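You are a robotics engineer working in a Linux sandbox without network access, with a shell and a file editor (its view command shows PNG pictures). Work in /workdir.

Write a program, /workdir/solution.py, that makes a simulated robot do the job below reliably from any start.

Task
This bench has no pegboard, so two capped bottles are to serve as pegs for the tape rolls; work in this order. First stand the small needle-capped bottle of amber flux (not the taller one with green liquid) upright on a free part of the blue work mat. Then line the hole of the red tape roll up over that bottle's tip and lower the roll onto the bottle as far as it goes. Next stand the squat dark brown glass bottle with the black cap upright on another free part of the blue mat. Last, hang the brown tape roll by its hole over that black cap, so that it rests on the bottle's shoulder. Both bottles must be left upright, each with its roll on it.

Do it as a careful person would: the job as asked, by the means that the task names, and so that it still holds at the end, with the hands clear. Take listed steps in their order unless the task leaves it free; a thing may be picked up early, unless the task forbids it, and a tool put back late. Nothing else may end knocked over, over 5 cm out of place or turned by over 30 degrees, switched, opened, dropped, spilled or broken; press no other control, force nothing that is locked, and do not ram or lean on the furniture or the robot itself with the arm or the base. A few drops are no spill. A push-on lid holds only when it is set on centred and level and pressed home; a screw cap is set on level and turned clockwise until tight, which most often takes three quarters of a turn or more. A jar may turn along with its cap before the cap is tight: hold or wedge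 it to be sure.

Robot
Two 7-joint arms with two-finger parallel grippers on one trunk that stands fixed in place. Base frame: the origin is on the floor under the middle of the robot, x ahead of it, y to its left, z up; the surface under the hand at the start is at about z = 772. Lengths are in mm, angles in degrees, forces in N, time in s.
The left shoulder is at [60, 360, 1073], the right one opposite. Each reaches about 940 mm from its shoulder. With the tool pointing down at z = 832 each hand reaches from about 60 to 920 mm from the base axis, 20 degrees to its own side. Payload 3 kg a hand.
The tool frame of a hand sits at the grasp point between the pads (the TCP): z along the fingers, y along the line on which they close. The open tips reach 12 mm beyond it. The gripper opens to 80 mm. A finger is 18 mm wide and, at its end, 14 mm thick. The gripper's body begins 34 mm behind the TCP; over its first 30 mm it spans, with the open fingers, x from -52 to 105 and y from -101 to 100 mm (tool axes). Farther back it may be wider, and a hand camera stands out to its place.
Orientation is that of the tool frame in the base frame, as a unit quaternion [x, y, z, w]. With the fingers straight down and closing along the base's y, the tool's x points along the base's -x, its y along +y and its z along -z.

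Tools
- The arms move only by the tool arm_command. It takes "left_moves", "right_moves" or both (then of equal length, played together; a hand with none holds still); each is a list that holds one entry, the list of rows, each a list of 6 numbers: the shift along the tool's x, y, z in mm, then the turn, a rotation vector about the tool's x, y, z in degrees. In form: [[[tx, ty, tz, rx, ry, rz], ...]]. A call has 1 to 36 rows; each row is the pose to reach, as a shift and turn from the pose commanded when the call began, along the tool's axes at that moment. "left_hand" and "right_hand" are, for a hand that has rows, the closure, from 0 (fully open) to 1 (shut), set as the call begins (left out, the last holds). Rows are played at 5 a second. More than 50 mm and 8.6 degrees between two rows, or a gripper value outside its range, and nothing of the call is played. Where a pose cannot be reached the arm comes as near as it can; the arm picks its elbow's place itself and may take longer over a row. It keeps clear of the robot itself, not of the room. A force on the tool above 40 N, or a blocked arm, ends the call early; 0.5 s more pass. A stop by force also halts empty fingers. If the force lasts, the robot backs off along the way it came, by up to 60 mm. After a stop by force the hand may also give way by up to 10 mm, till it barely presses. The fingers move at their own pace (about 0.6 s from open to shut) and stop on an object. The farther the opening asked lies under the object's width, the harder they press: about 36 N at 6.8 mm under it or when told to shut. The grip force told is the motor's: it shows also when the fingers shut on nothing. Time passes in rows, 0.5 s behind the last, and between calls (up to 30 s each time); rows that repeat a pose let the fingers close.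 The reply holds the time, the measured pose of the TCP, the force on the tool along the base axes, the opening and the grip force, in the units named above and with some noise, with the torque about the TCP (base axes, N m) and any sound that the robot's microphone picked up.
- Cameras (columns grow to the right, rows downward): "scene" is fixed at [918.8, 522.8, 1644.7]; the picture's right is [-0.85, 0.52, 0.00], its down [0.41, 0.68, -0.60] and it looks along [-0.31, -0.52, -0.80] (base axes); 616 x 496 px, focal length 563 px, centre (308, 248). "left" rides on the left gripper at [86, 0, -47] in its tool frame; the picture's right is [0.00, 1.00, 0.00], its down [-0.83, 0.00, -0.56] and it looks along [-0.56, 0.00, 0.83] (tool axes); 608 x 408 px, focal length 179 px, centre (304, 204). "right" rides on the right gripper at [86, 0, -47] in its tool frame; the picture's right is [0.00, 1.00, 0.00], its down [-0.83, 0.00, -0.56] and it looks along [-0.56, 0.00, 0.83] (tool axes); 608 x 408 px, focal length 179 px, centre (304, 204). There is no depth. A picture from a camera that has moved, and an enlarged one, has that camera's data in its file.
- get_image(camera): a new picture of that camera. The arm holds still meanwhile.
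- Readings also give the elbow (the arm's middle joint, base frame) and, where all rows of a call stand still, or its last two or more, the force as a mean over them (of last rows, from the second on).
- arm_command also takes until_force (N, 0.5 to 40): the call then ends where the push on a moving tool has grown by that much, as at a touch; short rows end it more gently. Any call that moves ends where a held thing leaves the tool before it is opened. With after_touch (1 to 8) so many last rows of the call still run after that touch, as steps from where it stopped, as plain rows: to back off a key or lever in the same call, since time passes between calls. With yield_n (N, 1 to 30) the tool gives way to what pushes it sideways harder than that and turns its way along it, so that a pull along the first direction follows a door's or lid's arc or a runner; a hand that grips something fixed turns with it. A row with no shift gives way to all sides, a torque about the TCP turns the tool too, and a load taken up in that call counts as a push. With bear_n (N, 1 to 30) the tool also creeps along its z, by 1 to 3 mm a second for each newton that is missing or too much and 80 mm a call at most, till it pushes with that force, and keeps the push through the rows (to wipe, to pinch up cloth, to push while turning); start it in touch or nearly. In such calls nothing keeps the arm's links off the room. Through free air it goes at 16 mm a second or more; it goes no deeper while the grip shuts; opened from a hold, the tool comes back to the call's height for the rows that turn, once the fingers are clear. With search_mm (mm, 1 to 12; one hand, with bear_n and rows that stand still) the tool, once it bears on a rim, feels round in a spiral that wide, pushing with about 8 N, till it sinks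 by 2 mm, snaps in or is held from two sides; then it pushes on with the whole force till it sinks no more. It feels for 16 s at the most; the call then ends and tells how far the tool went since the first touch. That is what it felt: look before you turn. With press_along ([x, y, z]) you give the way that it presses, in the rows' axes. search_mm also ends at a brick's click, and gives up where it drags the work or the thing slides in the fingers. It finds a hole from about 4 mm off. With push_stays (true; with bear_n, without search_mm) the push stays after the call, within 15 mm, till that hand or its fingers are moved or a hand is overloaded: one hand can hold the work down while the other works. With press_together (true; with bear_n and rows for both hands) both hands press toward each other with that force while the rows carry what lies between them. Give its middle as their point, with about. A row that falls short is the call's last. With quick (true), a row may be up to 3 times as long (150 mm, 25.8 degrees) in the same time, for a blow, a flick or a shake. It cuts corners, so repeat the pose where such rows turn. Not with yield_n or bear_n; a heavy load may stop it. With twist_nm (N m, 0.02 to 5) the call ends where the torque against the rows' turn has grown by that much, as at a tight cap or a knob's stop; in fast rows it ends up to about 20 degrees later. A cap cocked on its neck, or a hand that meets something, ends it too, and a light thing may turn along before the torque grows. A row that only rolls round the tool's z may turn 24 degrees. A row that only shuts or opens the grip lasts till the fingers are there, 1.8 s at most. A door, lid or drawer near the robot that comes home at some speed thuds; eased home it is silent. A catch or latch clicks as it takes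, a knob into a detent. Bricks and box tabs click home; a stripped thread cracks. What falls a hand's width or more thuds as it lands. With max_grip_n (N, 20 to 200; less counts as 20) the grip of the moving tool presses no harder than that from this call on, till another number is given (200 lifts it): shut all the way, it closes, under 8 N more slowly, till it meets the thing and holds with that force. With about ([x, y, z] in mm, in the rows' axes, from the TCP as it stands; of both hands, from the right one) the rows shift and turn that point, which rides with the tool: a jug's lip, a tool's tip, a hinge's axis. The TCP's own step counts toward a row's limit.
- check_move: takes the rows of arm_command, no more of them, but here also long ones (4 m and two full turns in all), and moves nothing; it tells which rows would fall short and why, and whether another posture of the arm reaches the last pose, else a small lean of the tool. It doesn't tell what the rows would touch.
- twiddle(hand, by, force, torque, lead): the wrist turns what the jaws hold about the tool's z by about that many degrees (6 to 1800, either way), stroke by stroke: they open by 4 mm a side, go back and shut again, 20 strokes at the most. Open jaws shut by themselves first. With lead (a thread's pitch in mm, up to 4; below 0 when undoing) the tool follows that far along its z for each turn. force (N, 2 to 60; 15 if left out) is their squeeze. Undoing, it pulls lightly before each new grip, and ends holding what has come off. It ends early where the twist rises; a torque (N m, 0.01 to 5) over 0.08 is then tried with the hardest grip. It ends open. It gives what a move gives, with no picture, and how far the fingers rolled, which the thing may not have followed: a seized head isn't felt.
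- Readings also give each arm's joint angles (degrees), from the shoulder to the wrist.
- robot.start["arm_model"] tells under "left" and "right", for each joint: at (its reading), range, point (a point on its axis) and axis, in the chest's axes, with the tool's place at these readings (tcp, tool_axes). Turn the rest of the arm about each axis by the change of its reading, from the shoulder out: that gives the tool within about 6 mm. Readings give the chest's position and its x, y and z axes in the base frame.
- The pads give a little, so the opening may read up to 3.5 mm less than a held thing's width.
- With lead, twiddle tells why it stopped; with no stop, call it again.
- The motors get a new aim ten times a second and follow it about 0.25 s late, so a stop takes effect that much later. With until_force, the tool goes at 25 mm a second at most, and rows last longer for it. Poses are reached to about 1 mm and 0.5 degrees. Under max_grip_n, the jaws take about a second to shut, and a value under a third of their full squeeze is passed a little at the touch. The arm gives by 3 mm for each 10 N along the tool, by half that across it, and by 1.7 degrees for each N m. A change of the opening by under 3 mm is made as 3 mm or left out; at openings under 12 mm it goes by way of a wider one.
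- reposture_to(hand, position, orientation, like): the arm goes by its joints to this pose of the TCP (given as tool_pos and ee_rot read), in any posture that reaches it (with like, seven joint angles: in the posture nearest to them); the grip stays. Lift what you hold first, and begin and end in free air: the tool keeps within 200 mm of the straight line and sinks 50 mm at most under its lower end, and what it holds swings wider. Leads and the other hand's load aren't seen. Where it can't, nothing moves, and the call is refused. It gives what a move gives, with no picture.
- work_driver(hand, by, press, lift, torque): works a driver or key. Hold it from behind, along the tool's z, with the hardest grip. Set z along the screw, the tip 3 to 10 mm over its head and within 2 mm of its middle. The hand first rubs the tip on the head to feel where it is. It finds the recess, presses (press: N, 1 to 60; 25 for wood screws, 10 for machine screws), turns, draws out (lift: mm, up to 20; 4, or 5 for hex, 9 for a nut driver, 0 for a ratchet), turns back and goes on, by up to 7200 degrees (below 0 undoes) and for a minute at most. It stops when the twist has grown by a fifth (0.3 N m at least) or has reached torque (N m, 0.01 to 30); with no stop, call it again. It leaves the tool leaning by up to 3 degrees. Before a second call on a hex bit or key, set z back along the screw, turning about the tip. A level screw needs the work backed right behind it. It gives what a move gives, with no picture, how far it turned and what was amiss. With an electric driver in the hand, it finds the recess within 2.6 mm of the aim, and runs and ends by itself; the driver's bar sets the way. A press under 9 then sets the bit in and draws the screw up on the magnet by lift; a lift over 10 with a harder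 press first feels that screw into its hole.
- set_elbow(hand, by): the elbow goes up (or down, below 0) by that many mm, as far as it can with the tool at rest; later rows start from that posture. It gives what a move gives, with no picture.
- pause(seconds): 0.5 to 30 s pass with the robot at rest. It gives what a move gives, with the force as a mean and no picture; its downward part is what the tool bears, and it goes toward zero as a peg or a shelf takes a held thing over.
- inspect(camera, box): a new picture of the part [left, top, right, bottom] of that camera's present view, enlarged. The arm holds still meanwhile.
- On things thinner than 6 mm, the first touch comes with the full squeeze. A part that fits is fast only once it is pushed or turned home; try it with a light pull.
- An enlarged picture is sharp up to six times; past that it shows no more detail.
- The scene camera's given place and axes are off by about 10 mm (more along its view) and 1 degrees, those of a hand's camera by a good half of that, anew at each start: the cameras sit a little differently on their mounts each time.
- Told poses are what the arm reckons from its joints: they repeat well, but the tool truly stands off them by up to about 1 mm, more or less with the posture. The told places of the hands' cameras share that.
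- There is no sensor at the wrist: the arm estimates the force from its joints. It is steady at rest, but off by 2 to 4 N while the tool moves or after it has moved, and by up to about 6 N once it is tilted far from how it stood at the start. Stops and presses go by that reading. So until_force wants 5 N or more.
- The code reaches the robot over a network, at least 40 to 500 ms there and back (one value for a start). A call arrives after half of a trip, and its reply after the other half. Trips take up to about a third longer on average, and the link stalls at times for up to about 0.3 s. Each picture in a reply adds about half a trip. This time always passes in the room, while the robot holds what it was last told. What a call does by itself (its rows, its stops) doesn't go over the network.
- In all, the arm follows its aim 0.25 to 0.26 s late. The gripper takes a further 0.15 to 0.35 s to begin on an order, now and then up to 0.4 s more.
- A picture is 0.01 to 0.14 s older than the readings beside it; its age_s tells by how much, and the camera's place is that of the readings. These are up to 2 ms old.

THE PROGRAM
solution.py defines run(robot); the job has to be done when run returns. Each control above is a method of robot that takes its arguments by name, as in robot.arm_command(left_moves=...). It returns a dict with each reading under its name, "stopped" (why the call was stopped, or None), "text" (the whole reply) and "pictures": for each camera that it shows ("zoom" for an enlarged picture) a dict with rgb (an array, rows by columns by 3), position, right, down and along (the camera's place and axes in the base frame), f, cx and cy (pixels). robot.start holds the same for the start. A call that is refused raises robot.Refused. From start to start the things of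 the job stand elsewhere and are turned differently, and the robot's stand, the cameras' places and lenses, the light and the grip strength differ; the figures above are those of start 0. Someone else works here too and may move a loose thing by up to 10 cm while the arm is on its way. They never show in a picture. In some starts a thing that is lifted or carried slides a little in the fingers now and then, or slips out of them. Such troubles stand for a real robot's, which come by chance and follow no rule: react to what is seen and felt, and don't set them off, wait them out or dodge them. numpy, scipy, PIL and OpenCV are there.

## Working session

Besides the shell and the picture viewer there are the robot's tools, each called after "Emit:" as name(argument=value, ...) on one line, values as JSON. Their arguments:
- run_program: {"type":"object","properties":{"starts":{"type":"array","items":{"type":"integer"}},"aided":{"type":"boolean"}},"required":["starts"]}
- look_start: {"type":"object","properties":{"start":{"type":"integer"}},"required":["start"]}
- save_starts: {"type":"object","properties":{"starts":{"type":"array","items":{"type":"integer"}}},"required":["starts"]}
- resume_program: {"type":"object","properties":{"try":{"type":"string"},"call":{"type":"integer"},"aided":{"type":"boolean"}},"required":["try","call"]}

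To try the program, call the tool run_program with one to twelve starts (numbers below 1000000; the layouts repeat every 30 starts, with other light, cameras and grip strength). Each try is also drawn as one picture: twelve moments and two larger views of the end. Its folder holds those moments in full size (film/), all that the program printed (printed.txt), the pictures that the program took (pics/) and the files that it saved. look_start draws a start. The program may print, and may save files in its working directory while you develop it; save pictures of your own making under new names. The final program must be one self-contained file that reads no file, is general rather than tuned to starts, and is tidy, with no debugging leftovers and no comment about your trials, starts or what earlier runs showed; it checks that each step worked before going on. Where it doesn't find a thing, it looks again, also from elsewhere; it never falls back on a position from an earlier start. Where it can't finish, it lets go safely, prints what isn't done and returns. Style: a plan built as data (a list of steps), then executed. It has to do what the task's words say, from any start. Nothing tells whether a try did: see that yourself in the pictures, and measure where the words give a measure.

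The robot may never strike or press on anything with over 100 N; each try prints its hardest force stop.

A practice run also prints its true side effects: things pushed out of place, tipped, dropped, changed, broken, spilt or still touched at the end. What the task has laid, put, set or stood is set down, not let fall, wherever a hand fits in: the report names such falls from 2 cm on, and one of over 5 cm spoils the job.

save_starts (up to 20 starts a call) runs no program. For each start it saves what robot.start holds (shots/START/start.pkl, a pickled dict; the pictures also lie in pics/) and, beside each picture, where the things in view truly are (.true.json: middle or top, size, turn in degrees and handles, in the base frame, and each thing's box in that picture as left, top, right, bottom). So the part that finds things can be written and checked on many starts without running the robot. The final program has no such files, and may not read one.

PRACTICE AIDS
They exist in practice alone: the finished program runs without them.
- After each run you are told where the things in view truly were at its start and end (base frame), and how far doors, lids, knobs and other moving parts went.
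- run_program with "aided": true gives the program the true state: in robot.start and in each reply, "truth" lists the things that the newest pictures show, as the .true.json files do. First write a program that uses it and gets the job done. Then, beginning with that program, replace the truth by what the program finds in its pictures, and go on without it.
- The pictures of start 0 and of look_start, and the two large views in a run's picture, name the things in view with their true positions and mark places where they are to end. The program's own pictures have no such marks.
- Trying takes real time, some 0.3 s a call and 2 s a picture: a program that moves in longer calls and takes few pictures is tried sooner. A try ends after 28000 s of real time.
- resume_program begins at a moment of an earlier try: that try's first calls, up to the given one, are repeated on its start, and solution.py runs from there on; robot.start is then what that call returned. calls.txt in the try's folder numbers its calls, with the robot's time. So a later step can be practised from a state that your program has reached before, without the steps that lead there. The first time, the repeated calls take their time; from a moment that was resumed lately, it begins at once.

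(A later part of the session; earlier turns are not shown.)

```bash
cd /workdir && ls && cat build.sh && wc -l p*.py dbg.py && cat p0_head.py p1_vision.py
```

```text
__pycache__
body.py
build.sh
cal.py
cand.pkl
dbg.py
e1.py
e2.py
e3.py
e4.py
e5.py
e6.py
kin.py
kin0.py
lv.py
m0.py
mont.py
p0_head.py
p1_vision.py
p2_motion.py
p3_job.py
p3_old.py
pics
runs
shots
solution.py
start0
t1.py
t2.py
t3.py
t4.py
tab.py
tb.py
tv.py
tv1.py
tv2.py
tv3.py
tv4.py
tv5.py
v
x1.py
xlib.py
xr.py
cat p0_head.py p1_vision.py p2_motion.py p3_job.py > body.py
if [ "$1" = final ]; then grep -v "^ *NOTE(" body.py > solution.py; else cat body.py dbg.py > solution.py; fi
python3 -m py_compile solution.py
   48 p0_head.py
  378 p1_vision.py
  127 p2_motion.py
  491 p3_job.py
  396 p3_old.py
   38 dbg.py
 1478 total
"""Stands two bottles on the blue mat and hangs a tape roll on each.

Lengths are in mm and angles in degrees, in the base frame unless said otherwise.
"""
from dataclasses import dataclass
from typing import NamedTuple

import cv2
import numpy as np
from scipy.optimize import least_squares
from scipy.spatial.transform import Rotation

UP = np.array([0.0, 0.0, 1.0])
BENCH_Z = 765.0


def unit(v):
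    return v / np.linalg.norm(v, axis=-1, keepdims=True)


def level(heading):
    """The level unit vector with this heading."""
    return np.array([np.cos(np.radians(heading)), np.sin(np.radians(heading)), 0.0])


def heading_of(v):
    return np.degrees(np.arctan2(v[1], v[0]))


def apart(a, b):
    """The level distance between two points."""
    return np.linalg.norm((a - b)[..., :2], axis=-1)


class Setback(Exception):
    """Something went wrong that another go may mend."""


class Pose(NamedTuple):
    """The middle of a round thing and the direction of its axis, from foot to top."""
    centre: np.ndarray
    axis: np.ndarray

    @property
    def tilt(self):
        return np.degrees(np.arccos(np.clip(self.axis[2], -1, 1)))


# ---------------------------------------------------------------- the things

@dataclass(frozen=True)
class Thing:
    """A round thing: slices (height, radius, next height, next radius, colour) from its foot up.

    Colours are relative to white; None stands for a printed label. A roll has a core and a hole.
    """
    name: str
    slices: tuple
    middle: float
    core: float = 0.0
    hole: float = 0.0

    @property
    def radius(self):
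        return max(max(s[1], s[3]) for s in self.slices)

    @property
    def height(self):
        return self.slices[-1][2]

    @property
    def safe_tilt(self):
        """The tilt from which it surely falls back onto its foot."""
        return 0.65 * np.degrees(np.arctan2(self.slices[0][1], self.middle))

    def below_middle(self, tilt):
        """How far its lowest point lies under its middle."""
        return self.middle * abs(np.cos(np.radians(tilt))) + self.radius * abs(np.sin(np.radians(tilt)))


WHITE, AMBER, CORE, BORE = (0.92, 0.95, 0.97), (0.78, 0.56, 0.42), (0.8, 0.84, 0.88), (0.33, 0.34, 0.35)
GLASS, GLOSS, BLACK = (0.22, 0.17, 0.16), (0.35, 0.26, 0.22), (0.21, 0.21, 0.22)
FLUX = Thing("flux bottle", middle=24.5, slices=(
    (1, 10.4, 17, 10.4, AMBER), (17, 11.1, 30, 11.1, None), (30, 10.4, 34, 9.6, AMBER),
    (34, 9.6, 40.3, 6, AMBER), (40.3, 8.8, 52.3, 8.8, WHITE), (52.3, 6.6, 57.5, 6, WHITE),
    (57.5, 6, 59.3, 2.9, WHITE), (59.3, 2.9, 64.5, 1.8, WHITE), (64.5, 0.5, 78, 0.5, None)))
TETHER_TOP, TETHER_REACH = 32.0, 15.5
PRIMER = Thing("brown bottle", middle=15, slices=(
    (0, 12.8, 2.7, 15.4, GLASS), (2.7, 15.4, 17.5, 15.4, GLASS), (17.5, 15.4, 21, 13.1, GLASS),
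    (21, 13.1, 24.3, 7.8, GLOSS), (24.3, 8, 37, 8, BLACK)))
GREEN_BOTTLE = Thing("green bottle", middle=40, slices=(
    (0, 13, 30, 13, (0.46, 0.9, 0.64)), (30, 13, 64, 10, None), (64, 8.8, 76, 8.8, WHITE),
    (76, 6.6, 88, 2, WHITE), (88, 0.5, 101, 0.5, None)))
RED_ROLL = Thing("red roll", middle=9, core=15.4, hole=13.35, slices=((0, 24, 18, 24, (0.77, 0.25, 0.23)),))
BROWN_ROLL = Thing("brown roll", middle=12, core=16.65, hole=14.5, slices=((0, 24, 24, 24, (0.43, 0.37, 0.31)),))


# ---------------------------------------------------------------- pictures

class View:
    """A picture in colours relative to white, its camera, and which pixels the hand leaves clear."""

    def __init__(self, rgb, place, axes, focal, centre, clear):
        self.rgb, self.place, self.axes = rgb, place, axes
        self.focal, self.centre, self.clear = focal, centre, clear

    def project(self, points):
        v = (points - self.place) @ self.axes
        return self.centre + self.focal * v[..., :2] / np.maximum(v[..., 2:], 1)

    def pixels_per_mm(self, point):
        return self.focal / max((point - self.place) @ self.axes[:, 2], 1)

    def shrunk(self, factor):
        size = np.array(self.clear.shape[::-1]) // factor
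        rgb, clear = (cv2.resize(a[:size[1] * factor, :size[0] * factor], size, interpolation=cv2.INTER_AREA)
                      for a in (self.rgb, self.clear))
        return View(rgb, self.place, self.axes, self.focal / factor, (self.centre + 0.5) / factor - 0.5, clear)


def sample(image, pixels):
    """The image's values at these pixels, and zero outside it."""
    flat = pixels.reshape(-1, pixels.shape[-2], 2).astype(np.float32)
    return cv2.remap(image, flat, None, cv2.INTER_LINEAR).reshape(pixels.shape[:-1] + image.shape[2:])


def fill(image, polygon, value):
    cv2.fillConvexPoly(image, np.round(np.clip(polygon, -9999, 9999) * 16).astype(np.int32), value, shift=4)


def hull(pixels):
    return cv2.convexHull(pixels.astype(np.float32), returnPoints=False)[:, 0]


class Camera:
    """Turns the hand camera's pictures into views, correcting its mount and its colours."""

    def __init__(self):
        self.shift, self.turn, self.white = np.zeros(3), np.eye(3), np.full(3, 200.0)

    def view(self, picture, tcp, attitude, gap):
        told = Rotation.from_matrix(np.array([picture[k] for k in ("right", "down", "along")]).T).as_matrix()
        view = View((picture["rgb"] / self.white).astype(np.float32), picture["position"] + told @ self.shift,
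                    told @ self.turn, picture["f"], np.array([picture["cx"], picture["cy"]]) - 0.5,
                    np.ones(picture["rgb"].shape[:2], np.float32))
        finger = np.array([(x, gap / 2 + y, z) for x in (-11, 11)
                           for y, z in ((0, 12), (15, 12), (0, -45), (32, -45))])
        palm = np.array([(x, y, z) for x, z in ((-52, -35), (20, -35), (20, -90)) for y in (-400, 400)])
        for part in (finger, finger * [1, -1, 1], palm):
            pixels = view.project(tcp + part @ attitude.T)
            fill(view.clear, pixels[hull(pixels)], 0)
        return view

    def calibrate(self, views):
        """Finds the mount that makes the rays to matching features meet, and the colour of white."""
        sift = cv2.SIFT_create(contrastThreshold=0.02, enable_precise_upscale=True)
        rays, marks = [], []
        for view in views:
            grey = np.clip(view.rgb.mean(2) * 200, 0, 255).astype(np.uint8)
            points, mark = sift.detectAndCompute(grey, cv2.erode(view.clear, np.ones((21, 21))).astype(np.uint8))
            rays.append([(*(p.pt - view.centre) / view.focal, 1) for p in points])
            marks.append(mark)
        pairs = [(i, j, rays[i][a.queryIdx], rays[j][a.trainIdx]) for i in range(len(views)) for j in range(i)
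                 for a, b in cv2.BFMatcher().knnMatch(marks[i], marks[j], k=2) if a.distance < 0.75 * b.distance]
        first, second, ray1, ray2 = map(np.array, zip(*pairs))
        axes, places = np.array([v.axes for v in views]), np.array([v.place for v in views])

        def misses(mount):
            turned = axes @ Rotation.from_rotvec(mount[3:], degrees=True).as_matrix()
            moved = places + axes @ mount[:3]
            a, b = np.einsum("nij,nj->ni", turned[first], ray1), np.einsum("nij,nj->ni", turned[second], ray2)
            base = moved[first] - moved[second]
            slopes = np.c_[np.einsum("nij,ni->nj", turned[first], np.cross(base, b))[:, :2],
                           np.einsum("nij,ni->nj", turned[second], np.cross(base, a))[:, :2]]
            return views[0].focal * (a * np.cross(base, b)).sum(1) / np.linalg.norm(slopes, axis=1)

        mount = np.zeros(6)
        for scale in (3, 1, 0.4):
            mount = least_squares(misses, mount, loss="cauchy", f_scale=scale).x
        self.shift, self.turn = mount[:3], Rotation.from_rotvec(mount[3:], degrees=True).as_matrix()
        colours = np.concatenate([v.rgb[v.clear > 0] for v in views])
        self.white = self.white * np.median(colours[colours.min(1) > np.percentile(colours.min(1), 93)], axis=0)


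# ---------------------------------------------------------------- matching a thing to pictures

CIRCLE = np.array([level(a)[:2] for a in range(0, 360, 6)])
QUARTER_TURN = np.array([[0, -1], [1, 0]])
VIVID = 2.5 * np.eye(3) - 0.5


class Face(NamedTuple):
    outline: np.ndarray
    colour: tuple
    light: float
    seen_through_last: bool = False


def faces(thing, pose, view):
    """The thing's faces from far to near, as convex outlines in space."""
    sight = view.place - pose.centre
    eye = sight @ pose.axis + thing.middle
    toward = unit(sight - (sight @ pose.axis) * pose.axis + 1e-6)
    ring = CIRCLE @ np.array([toward, np.cross(pose.axis, toward)])

    def rim(height, radius):
        return pose.centre + (height - thing.middle) * pose.axis + radius * ring

    found = []
    for h0, r0, h1, r1, colour in sorted(thing.slices, key=lambda s: -abs(s[0] + s[2] - 2 * eye)):
        side = np.r_[rim(h0, r0), rim(h1, r1)]
        light = 0.65 + 0.35 * unit((h1 - h0) * toward + (r0 - r1) * pose.axis)[2]
        found.append(Face(side[hull(view.project(side))], colour, light))
        if not h0 < eye < h1:
            near, radius, far, sign = (h1, r1, h0, 1) if eye >= h1 else (h0, r0, h1, -1)
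            light = 0.65 + 0.35 * sign * pose.axis[2]
            found.append(Face(rim(near, radius), colour, light))
            if thing.hole:
                found += [Face(rim(near, thing.core), CORE, light), Face(rim(near, thing.hole), BORE, 1),
                          Face(rim(far, thing.hole), None, 1, True)]
    return found


def draw(found, view, zoom, margin):
    """Paints each face's number. Returns that drawing and the view's pixel at its corner."""
    outlines = [view.project(face.outline) for face in found]
    low = np.floor(np.concatenate(outlines).min(0)).astype(int) - margin
    size = np.ceil(np.concatenate(outlines).max(0)).astype(int) + margin + 1 - low
    drawing = np.zeros(np.minimum(size[::-1], 1500) * zoom, np.uint8)
    for number, (outline, face) in enumerate(zip(outlines, found), 1):
        layer = drawing.copy() if face.seen_through_last else drawing
        fill(layer, (outline - low + 0.5) * zoom - 0.5, number)
        if face.seen_through_last:
            drawing = np.where(drawing == number - 1, layer, drawing)
    return drawing, low


def likeness(thing, pose, view, offsets):
    """How much of the picture's variation the thing explains (0 to 1) at each offset from the pose.

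    Its colours may differ somewhat from the expected ones, and its surroundings may have any one colour.
    """
    score = np.zeros(len(offsets))
    scale, spots = view.pixels_per_mm(pose.centre), view.project(pose.centre + offsets)
    shown = sample(view.clear, spots) > 0.5
    if scale > view.focal / 45 or not shown.any():
        return score
    found = faces(thing, pose, view)
    border = max(2, round(3 * scale))
    drawing, low = draw(found, view, 3, border)
    colours = list({face.colour for face in found} - {None})
    shares = [[1] + [0] * len(colours) + [0]]
    shares += [[0] + [face.light * (face.colour == c) for c in colours] + [face.colour is None] for face in found]
    shares = cv2.resize(np.float32(shares)[drawing], None, fx=1 / 3, fy=1 / 3, interpolation=cv2.INTER_AREA)
    disc = cv2.getStructuringElement(cv2.MORPH_ELLIPSE, (2 * border + 1,) * 2)
    used = (cv2.dilate(1 - shares[..., 0], disc) > 0.5) & (shares[..., -1] < 0.2)
    shares = cv2.GaussianBlur(shares, (3, 3), 0.6)[used][:, :-1]

    pixels = (spots[shown] + low - view.project(pose.centre)).astype(np.float32)[:, None]
    pixels = pixels + np.argwhere(used)[:, ::-1].astype(np.float32)
    clear, rgb = sample(view.clear, pixels), cv2.transform(sample(view.rgb, pixels), VIVID)
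    seen, count = rgb * clear[..., None], clear.sum(1) + 1e-3
    squares = np.einsum("snc,snc->s", seen, rgb)
    variation = squares - (seen.sum(1) ** 2).sum(1) / count

    stiffness = np.r_[0, (shares[:, 1:] ** 2).sum(0)] + 1e-3
    gram = clear @ (shares[:, :, None] * shares[:, None]).reshape(len(shares), -1)
    inverse = np.linalg.inv(gram.reshape(len(clear), len(stiffness), -1) + np.diag(stiffness))
    rest, measured = np.inf, shares.T @ seen
    for gain in (0.6, 0.75, 0.9, 1.05, 1.2):
        expected = gain * np.array([(0, 0, 0)] + colours) @ VIVID
        pull = measured + stiffness[:, None] * expected
        rest = np.minimum(rest, squares + stiffness @ (expected ** 2).sum(1) - (pull * (inverse @ pull)).sum((1, 2)))
    score[shown] = np.maximum(1 - rest / variation.clip(1e-3), 0) * np.minimum(1, count / len(shares) / 0.8) ** 2
    return score


def scan(thing, view, guesses, offsets):
    """For each guessed pose, the offset at which the view is most like it: (likeness, pose), best first."""
    view = view.shrunk(max(1, round(view.pixels_per_mm(guesses[len(guesses) // 2].centre))))
    scores = [likeness(thing, guess, view, offsets) for guess in guesses]
    return sorted(((score.max(), Pose(guess.centre + offsets[score.argmax()], guess.axis))
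                   for score, guess in zip(scores, guesses)), key=lambda entry: -entry[0])


def grid(reach, step):
    """Level offsets that fill a square."""
    line = np.arange(-(reach // step), reach // step + 1) * step
    return np.array([(x, y, 0.0) for x in line for y in line])


def edges(thing, pose, view):
    """Points on the thing's plain edges, their normals in the picture and the colours on both sides (or NaN)."""
    found = faces(thing, pose, view)
    width = max(2.5, 0.7 * view.pixels_per_mm(pose.centre))
    drawing, low = draw(found, view, 1, int(width) + 2)
    shades = np.array([(np.nan,) * 3] + [np.multiply(f.colour or (np.nan,) * 3, f.light) for f in found])
    result = []
    for number, face in enumerate(found, 1):
        closed = np.r_[face.outline, face.outline[:1]]
        way = np.r_[0, np.cumsum(np.linalg.norm(np.diff(closed, axis=0), axis=1))]
        points, ahead = (np.array([np.interp(np.arange(0, way[-1]) + d, way, c, period=way[-1]) for c in closed.T]).T
                         for d in (0, 0.2))
        pixels = view.project(points)
        normals = unit((view.project(ahead) - pixels) @ QUARTER_TURN + 1e-9)
        normals *= np.sign(((pixels - pixels.mean(0)) * normals).sum(1))[:, None]
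        deep, inner, outer, beyond = (
            drawing[tuple(np.clip(np.round(pixels + d * normals - low)[:, ::-1], 0, np.array(drawing.shape) - 1)
                          .astype(int).T)] for d in (-width, -1.5, 1.5, width))
        alike = np.abs(shades - shades[number]).max(1) < 0.3 * shades[number].max()
        plain = (inner == number) & (outer < number) & ((deep == number) | alike[deep])
        plain &= ~(np.abs(shades[beyond] / shades[number] - 1).max(1) < 0.15)
        result.append((points[plain], normals[plain], np.stack([shades[inner], shades[beyond]], 1)[plain]))
    return [np.concatenate(part) for part in zip(*result)]


def edge_offsets(view, pixels, normals, sides, reach):
    """How far along each normal the picture's nearest edge of that kind lies, and its strength (0 to 1)."""
    steps, pitch = np.linspace(-reach - 3, reach + 3, 41, retstep=True)
    line = pixels[:, None] + steps[:, None] * normals[:, None]
    profile = sum(sample(view.rgb, line + d * (normals @ QUARTER_TURN)[:, None]) for d in (-1.5, 0, 1.5)) / 3
    sides = np.where(np.isnan(sides), np.stack([profile[:, :4].mean(1), profile[:, -4:].mean(1)], 1), sides)
    change = unit(np.diff(np.sqrt(sides + 0.02), axis=1) + 1e-6)
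    slope = (np.gradient(np.sqrt(profile + 0.02), pitch, axis=1) * change).sum(2)
    slope = np.maximum(cv2.GaussianBlur(slope, (0, 1), 1 / pitch), 0)
    peaks = (slope[:, 1:-1] > slope[:, :-2]) & (slope[:, 1:-1] >= slope[:, 2:])
    best = (peaks * slope[:, 1:-1] * np.exp(-(steps[1:-1] / reach) ** 2)).argmax(1) + 1
    before, top, after = (slope[np.arange(len(best)), best + d] for d in (-1, 0, 1))
    offset = steps[best] + pitch * np.clip((after - before) / (4 * top - 2 * (before + after) + 1e-9), -1, 1)
    return offset, peaks.any(1) * sample(view.clear, line).min(1) * top ** 2 / (top ** 2 + 0.012 ** 2)


def refine(thing, pose, view, spread, frame):
    """Moves the pose till the thing's edges lie on the picture's edges. Returns it and the share that do.

    spread: by how much its shift and turn along the frame's axes may be off.
    """
    prior, guess = np.kron(np.eye(2), frame.T) / np.r_[spread[:3], np.radians(spread[3:])][:, None], pose
    for reach in (2.5, 2.5, 1.5, 1.5, 1, 1, 0.6, 0.6, 0.4, 0.4):
        scale = view.pixels_per_mm(pose.centre)
        points, normals, sides = edges(thing, pose, view)
        shown = sample(view.clear, view.project(points)) > 0.99 if len(points) else []
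        if np.sum(shown) < 40:
            return pose, 0.0
        points, normals, pixels = points[shown], normals[shown], view.project(points[shown])
        offsets, strengths = edge_offsets(view, pixels, normals, sides[shown], max(reach * scale, 1.5))
        slopes = np.array([((view.project(points + e / 100) - pixels) * normals).sum(1) * 100 for e in np.eye(3)]).T
        rows = np.r_[prior, np.c_[slopes, np.cross(points - pose.centre, slopes)] / scale]
        misses = np.r_[prior @ np.r_[guess.centre - pose.centre, np.cross(pose.axis, guess.axis)], offsets / scale]
        weights = np.r_[np.ones(6), 4 * strengths / (1 + (2.5 * offsets / scale / reach) ** 2)]
        step = np.linalg.solve(rows.T * weights @ rows, rows.T * weights @ misses)
        pose = Pose(pose.centre + step[:3], Rotation.from_rotvec(step[3:]).apply(pose.axis))
    return pose, np.mean(strengths * (np.abs(offsets) < max(0.4 * scale, 1)))


def is_blue(rgb):
    red, green, blue = np.moveaxis(rgb, -1, 0)
    return (red < 0.55 * blue) & (green > 0.6 * blue) & (green < 1.05 * blue) & (blue > 0.4)


def tether_direction(pose, view):
    """The way from the flux bottle's axis to the cover on its tether, which shows white against the mat."""
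    ways = np.array([level(a) for a in range(0, 360, 2)])
    rings = pose.centre + (TETHER_TOP - FLUX.middle) * UP + np.multiply.outer((13.0, 13.8, 14.6), ways)
    whiteness = sample(view.rgb, view.project(rings))[..., 0].mean(0)
    whiteness = sum(np.roll(whiteness, k) for k in range(-3, 4))
    return ways[whiteness.argmax()]


# ---------------------------------------------------------------- the bench

class Bench:
    """A plan of the bench in cells: where the mat is bare, and where other things lie about."""
    CELL, CLUTTER_HEIGHT, SPACING = 4, 45, 2.8

    def __init__(self, views):
        self.cells = (grid(440, self.CELL) + [600, 0, BENCH_Z]).reshape(221, 221, 3)
        pixels = [view.project(self.cells) for view in views]
        weights = np.array([sample(v.clear, p) / np.linalg.norm(self.cells - v.place, axis=2) ** 4
                            for v, p in zip(views, pixels)])[..., None]
        rgb = (np.array([sample(v.rgb, p) for v, p in zip(views, pixels)]) * weights).sum(0) / (weights.sum(0) + 1e-20)
        self.bare = is_blue(rgb)
        ratio = (rgb + 0.01) / np.median(rgb[~self.bare & (self.cells[..., 0] < 600) & (rgb.sum(2) > 0)], axis=0)
        table = (ratio.max(2) < 1.25 * ratio.min(2)) & (np.abs(np.log(ratio.mean(2))) < 0.5)
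        self.clutter = cv2.morphologyEx(np.uint8(~self.bare & ~table), cv2.MORPH_OPEN, np.ones((4, 4)))
        count, labels = cv2.connectedComponents(cv2.morphologyEx(np.uint8(self.bare), cv2.MORPH_OPEN, np.ones((3, 3))))
        sizes = np.bincount(labels.ravel())[1:]
        self.mat = np.zeros(labels.shape, np.uint8)
        if count > 1:
            cv2.fillConvexPoly(self.mat, cv2.convexHull(cv2.findNonZero(np.uint8(labels == 1 + sizes.argmax()))), 1)

    def index(self, points):
        cell = np.round((points - self.cells[0, 0])[..., :2] / self.CELL).astype(int)
        return tuple(np.moveaxis(np.clip(cell, 0, len(self.cells) - 1), -1, 0))

    def on_mat(self, pose, radius):
        return self.mat[self.index(pose.centre + radius * np.c_[CIRCLE, np.zeros(len(CIRCLE))])].all()

    def heights(self, poses):
        """How high things reach in each cell, with these things among them."""
        heights = BENCH_Z - 20 + (self.CLUTTER_HEIGHT + 20.0) * self.clutter
        for thing, pose in poses.items():
            for height in np.arange(0, thing.height + 1, 4.0):
                point = pose.centre + (height - thing.middle) * pose.axis
                top = point[2] + 4 + thing.radius * np.sin(np.radians(pose.tilt))
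                heights = np.maximum(heights, top * (apart(self.cells, point) < thing.radius + 8))
        return heights

    def free_spot(self, poses, shoulder, leave_room):
        """A roomy bare spot in easy reach, toward the mat's flat middle; the far one of two if a second is to follow."""
        room = cv2.distanceTransform(np.uint8(self.bare & (self.mat > 0)), cv2.DIST_L2, 5) * self.CELL
        for pose in poses.values():
            room = np.minimum(room, apart(self.cells, pose.centre) / self.SPACING)
        usable = (room > 25) & (apart(self.cells, shoulder) < 840)
        if not usable.any():
            raise Setback("no free part of the mat is to be seen")
        spots, room = self.cells[usable], np.minimum(room[usable], 50)
        reach = apart(spots, shoulder)
        effort = 0.02 * reach + 0.08 * apart(spots, spots.mean(0))
        if not leave_room:
            return spots[(room - effort).argmax()]
        pairs = np.minimum(np.minimum.outer(room, room), apart(spots[:, None], spots) / self.SPACING)
        pair = list(np.unravel_index((pairs - np.add.outer(effort, effort)).argmax(), pairs.shape))
        return spots[pair][reach[pair].argmax()]
```

```bash
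cd /workdir && cat p2_motion.py dbg.py
```

```text
# ---------------------------------------------------------------- the arm

def attitude(heading, lean, bank=0.0):
    """The tool's axes: its camera's side toward the heading and raised by the lean, its left raised by the bank."""
    return Rotation.from_euler("ZXY", (heading, bank, -lean), degrees=True).as_matrix() * [1, -1, -1]


def hand_points(opening):
    """Points on those sides of the fingers, the gripper and the wrist that can come lowest, in the tool's axes."""
    fingers = [(x, side * (opening / 2 + y), z) for x in (-9, 9) for side in (-1, 1)
               for y, z in ((0, 12), (7, 12), (14, 12), (0, -10), (20, -10))]
    body = [(x, y, z) for y in range(-100, 101, 10) for x, z in [(x, -34) for x in range(-52, 53, 8)] + [(-52, -64)]]
    camera = [(x, y, -34) for x in range(57, 106, 8) for y in range(-30, 31, 10)]
    wrist = [(*(55 * way), z) for way in CIRCLE[::4] for z in range(-80, -240, -20)]
    return np.array(fingers + body + camera + wrist, float)


def depth_below_tcp(lean):
    return -(hand_points(0) @ attitude(0, lean)[2]).min()


class Arm:
    """One arm, moved by the place of its TCP, its heading and its lean."""

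    def __init__(self, robot, side):
        self.robot, self.side, self.reply = robot, side, robot.start
        model, chest = robot.start["arm_model"][side], np.array(robot.start["chest axes"]).T
        origin = np.array(robot.start["chest position"])
        self.home, self.limits = np.array(model["at"]), np.array(model["range"])
        self.pivots, self.pins = model["point"] @ chest.T + origin, unit(model["axis"] @ chest.T)
        self.home_tcp, self.home_axes = chest @ model["tcp"] + origin, chest @ np.array(model["tool_axes"]).T
        self.heading = -180.0
        self.take_reading()

    @property
    def gap(self):
        return self.reply[self.side + "_finger_gap"]

    def measured(self):
        return (np.array(self.reply[self.side + "_tool_pos"]),
                Rotation.from_quat(self.reply[self.side + "_ee_rot"]).as_matrix())

    def take_reading(self):
        """Goes on from where the tool is, rather than from where it was sent."""
        self.position, self.axes = self.measured()
        self.heading += (heading_of(self.axes[:, 1]) + 90 - self.heading + 180) % 360 - 180
        self.lean = np.degrees(np.arctan2(self.axes[2, 0], -self.axes[2, 2]))
        self.bank = -np.degrees(np.arcsin(self.axes[2, 1]))

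    def bearing(self, position):
        return heading_of(position - self.pivots[0])

    def joints_for(self, position, heading, lean):
        """The joint angles that reach this pose with the elbow up, or None."""
        bearing, goal, free = self.bearing(position), attitude(heading, lean), [0, 1, 3, 4, 5, 6]
        joints = np.array([bearing, 45, 0, 100, 0, 35, bearing - heading - 180])
        for _ in range(40):
            turn, shift, pivots, pins = np.eye(3), np.zeros(3), [], []
            turns = Rotation.from_rotvec(self.pins * np.radians(joints - self.home)[:, None]).as_matrix()
            for own, pivot, pin in zip(turns, self.pivots, self.pins):
                pivots.append(turn @ pivot + shift)
                pins.append(turn @ pin)
                shift, turn = shift + turn @ (pivot - own @ pivot), turn @ own
            tcp = turn @ self.home_tcp + shift
            miss = np.r_[position - tcp, 200 * Rotation.from_matrix(goal @ (turn @ self.home_axes).T).as_rotvec()]
            if miss @ miss < 0.5:
                return joints
            slopes = np.c_[np.cross(pins, tcp - pivots), 200 * np.array(pins)].T[:, free]
            step = np.degrees(np.linalg.solve(slopes.T @ slopes + 20 * np.eye(6), slopes.T @ miss))
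            joints[free] += step * min(1, 20 / np.abs(step).max())
            joints[3] = max(joints[3], 28)
        return None

    def strain(self, position, heading, lean):
        """How near this pose takes the arm to its limits or to a stretched wrist: 0 if easy, inf if beyond them."""
        joints = self.joints_for(position, heading, lean)
        if joints is None:
            return np.inf
        margin = min((joints - self.limits[:, 0]).min(), (self.limits[:, 1] - joints).min(), joints[3] - 24)
        return max(0, 20 - margin) + 0.3 * max(0, 25 - joints[5]) + 0.3 * max(0, abs(joints[4]) - 60) if margin > 3 else np.inf

    def order(self, control, **arguments):
        try:
            self.reply = control(**arguments)
        except self.robot.Refused as refusal:
            raise Setback(f"a move was refused: {refusal}") from refusal

    def go(self, position, heading=None, lean=None, bank=0.0, step=40, rest=1, opening=None, **options):
        """Moves in a straight line, `step` mm a row. Returns whether a touch that was asked for ended it."""
        start = np.r_[self.position, self.heading, self.lean, self.bank]
        end = np.r_[position, self.heading if heading is None else heading, self.lean if lean is None else lean, bank]
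        length, turn = np.linalg.norm((end - start)[:3]), np.abs(end - start)[3:].sum()
        count = int(np.ceil(max(length / step, turn / min(step, 7.5), 1)))
        path = list(np.linspace(start, end, count + 1)[1:]) + [end] * rest
        if opening is not None:
            options[self.side + "_hand"] = 1 - opening / 80
        for first in range(0, len(path), 20):
            part = path[first:first + 20]
            rows = [np.r_[(pose[:3] - self.position) @ self.axes,
                          Rotation.from_matrix(self.axes.T @ attitude(*pose[3:])).as_rotvec(degrees=True)].tolist()
                    for pose in part]
            self.order(self.robot.arm_command, **{self.side + "_moves": [rows]}, **options)
            stopped, reached, pose = self.reply["stopped"], self.measured()[0], part[-1]
            touched = bool(stopped) and "until_force" in options and "changed by as much" in stopped
            if touched:
                pose = start + (end - start) * np.clip((reached - start[:3]) @ (end - start)[:3] / max(length, 0.1) ** 2, 0, 1)
            elif stopped or np.abs(reached - pose[:3]).max() > 4:
                self.take_reading()
                raise Setback(stopped or "the arm fell short of a pose")
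            self.position, (self.heading, self.lean, self.bank), self.axes = pose[:3], pose[3:], attitude(*pose[3:])
            if touched:
                return True
        return False

    def swing(self, position, heading, lean):
        """Goes by the joints to a pose in free air, into the posture with the elbow up."""
        joints = self.joints_for(position, heading, lean)
        if joints is None:
            raise Setback("a pose is out of reach")
        self.order(self.robot.reposture_to, hand=self.side, position=position.tolist(), like=joints.tolist(),
                   orientation=Rotation.from_matrix(attitude(heading, lean)).as_quat().tolist())
        self.heading = heading
        self.take_reading()
        if self.reply["stopped"]:
            raise Setback(self.reply["stopped"])




# ======== debugging (not part of the final program)
import pickle, time, traceback
LOG=[]; TRUTH={}; TXT=open('dbg.txt','w')
NM={'flux bottle':'flux bottle','double sided tape roll':'red roll','primer bottle':'brown bottle','heat tape roll':'brown roll'}
np.set_printoptions(precision=1,suppress=True,linewidth=200)
def NOTE(kind,me,*a):
    arm=me.arm; t=arm.reply['time_s']
    if kind=='fit':
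        th,pose,sup,sc=a; T=TRUTH.get(th.name)
        s=f"fit {th.name} {pose.centre} tilt {pose.tilt:.1f} sup {sup:.2f} like {sc:.2f}"+(f" err {pose.centre-T['centre']} ttilt {T['tilt']}" if T else '')
        LOG[-1].setdefault('fits',[]).append((th.name,tuple(pose),sup,sc))
    else: s=kind+' '+' '.join(map(str,a))
    print(f"{t:.0f} [{len(LOG)-1}] h{arm.heading:.0f} l{arm.lean:.0f} {s}",file=TXT,flush=True)
    if kind=='thread': print(a[0],round(a[1][2]),end=', ')
    if kind=='down': print(f"{t:.0f}",s)
class Spy:
    def __init__(s,r): s.r=r; s.start=r.start; s.Refused=r.Refused
    def __getattr__(s,n):
        def f(**k):
            o=getattr(s.r,n)(**k)
            for t in o.get('truth') or []:
                if t['name'] in NM: TRUTH[NM[t['name']]]=t
            if n not in('inspect','get_image'): print(f"   {n} t{o['time_s']} {o['right_tool_pos']} gap {o['right_finger_gap']} F {o['right_wrist_force']} q {np.round(o['right_joint angles']).astype(int)} {(o['stopped'] or '')[:200]} {o.get('sound') or ''}",file=TXT,flush=True)
            return o
        return f
_pic=Eyes.picture
def _picture(self,*a):
    v=_pic(self,*a); LOG.append(dict(shot=self.shot,cam=dict(self.camera.__dict__),truth=dict(TRUTH),t=self.arm.reply['time_s'])); return v
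Eyes.picture=_picture
_run=run
def run(robot):
    t=time.time()
    try: _run(Spy(robot))
    except Exception: print(traceback.format_exc()[-900:])
    finally:
        pickle.dump(LOG,open('log.pkl','wb')); print('pics',len(LOG),'real',round(time.time()-t),[(k[:7],v['centre'],v['tilt']) for k,v in TRUTH.items()])
```

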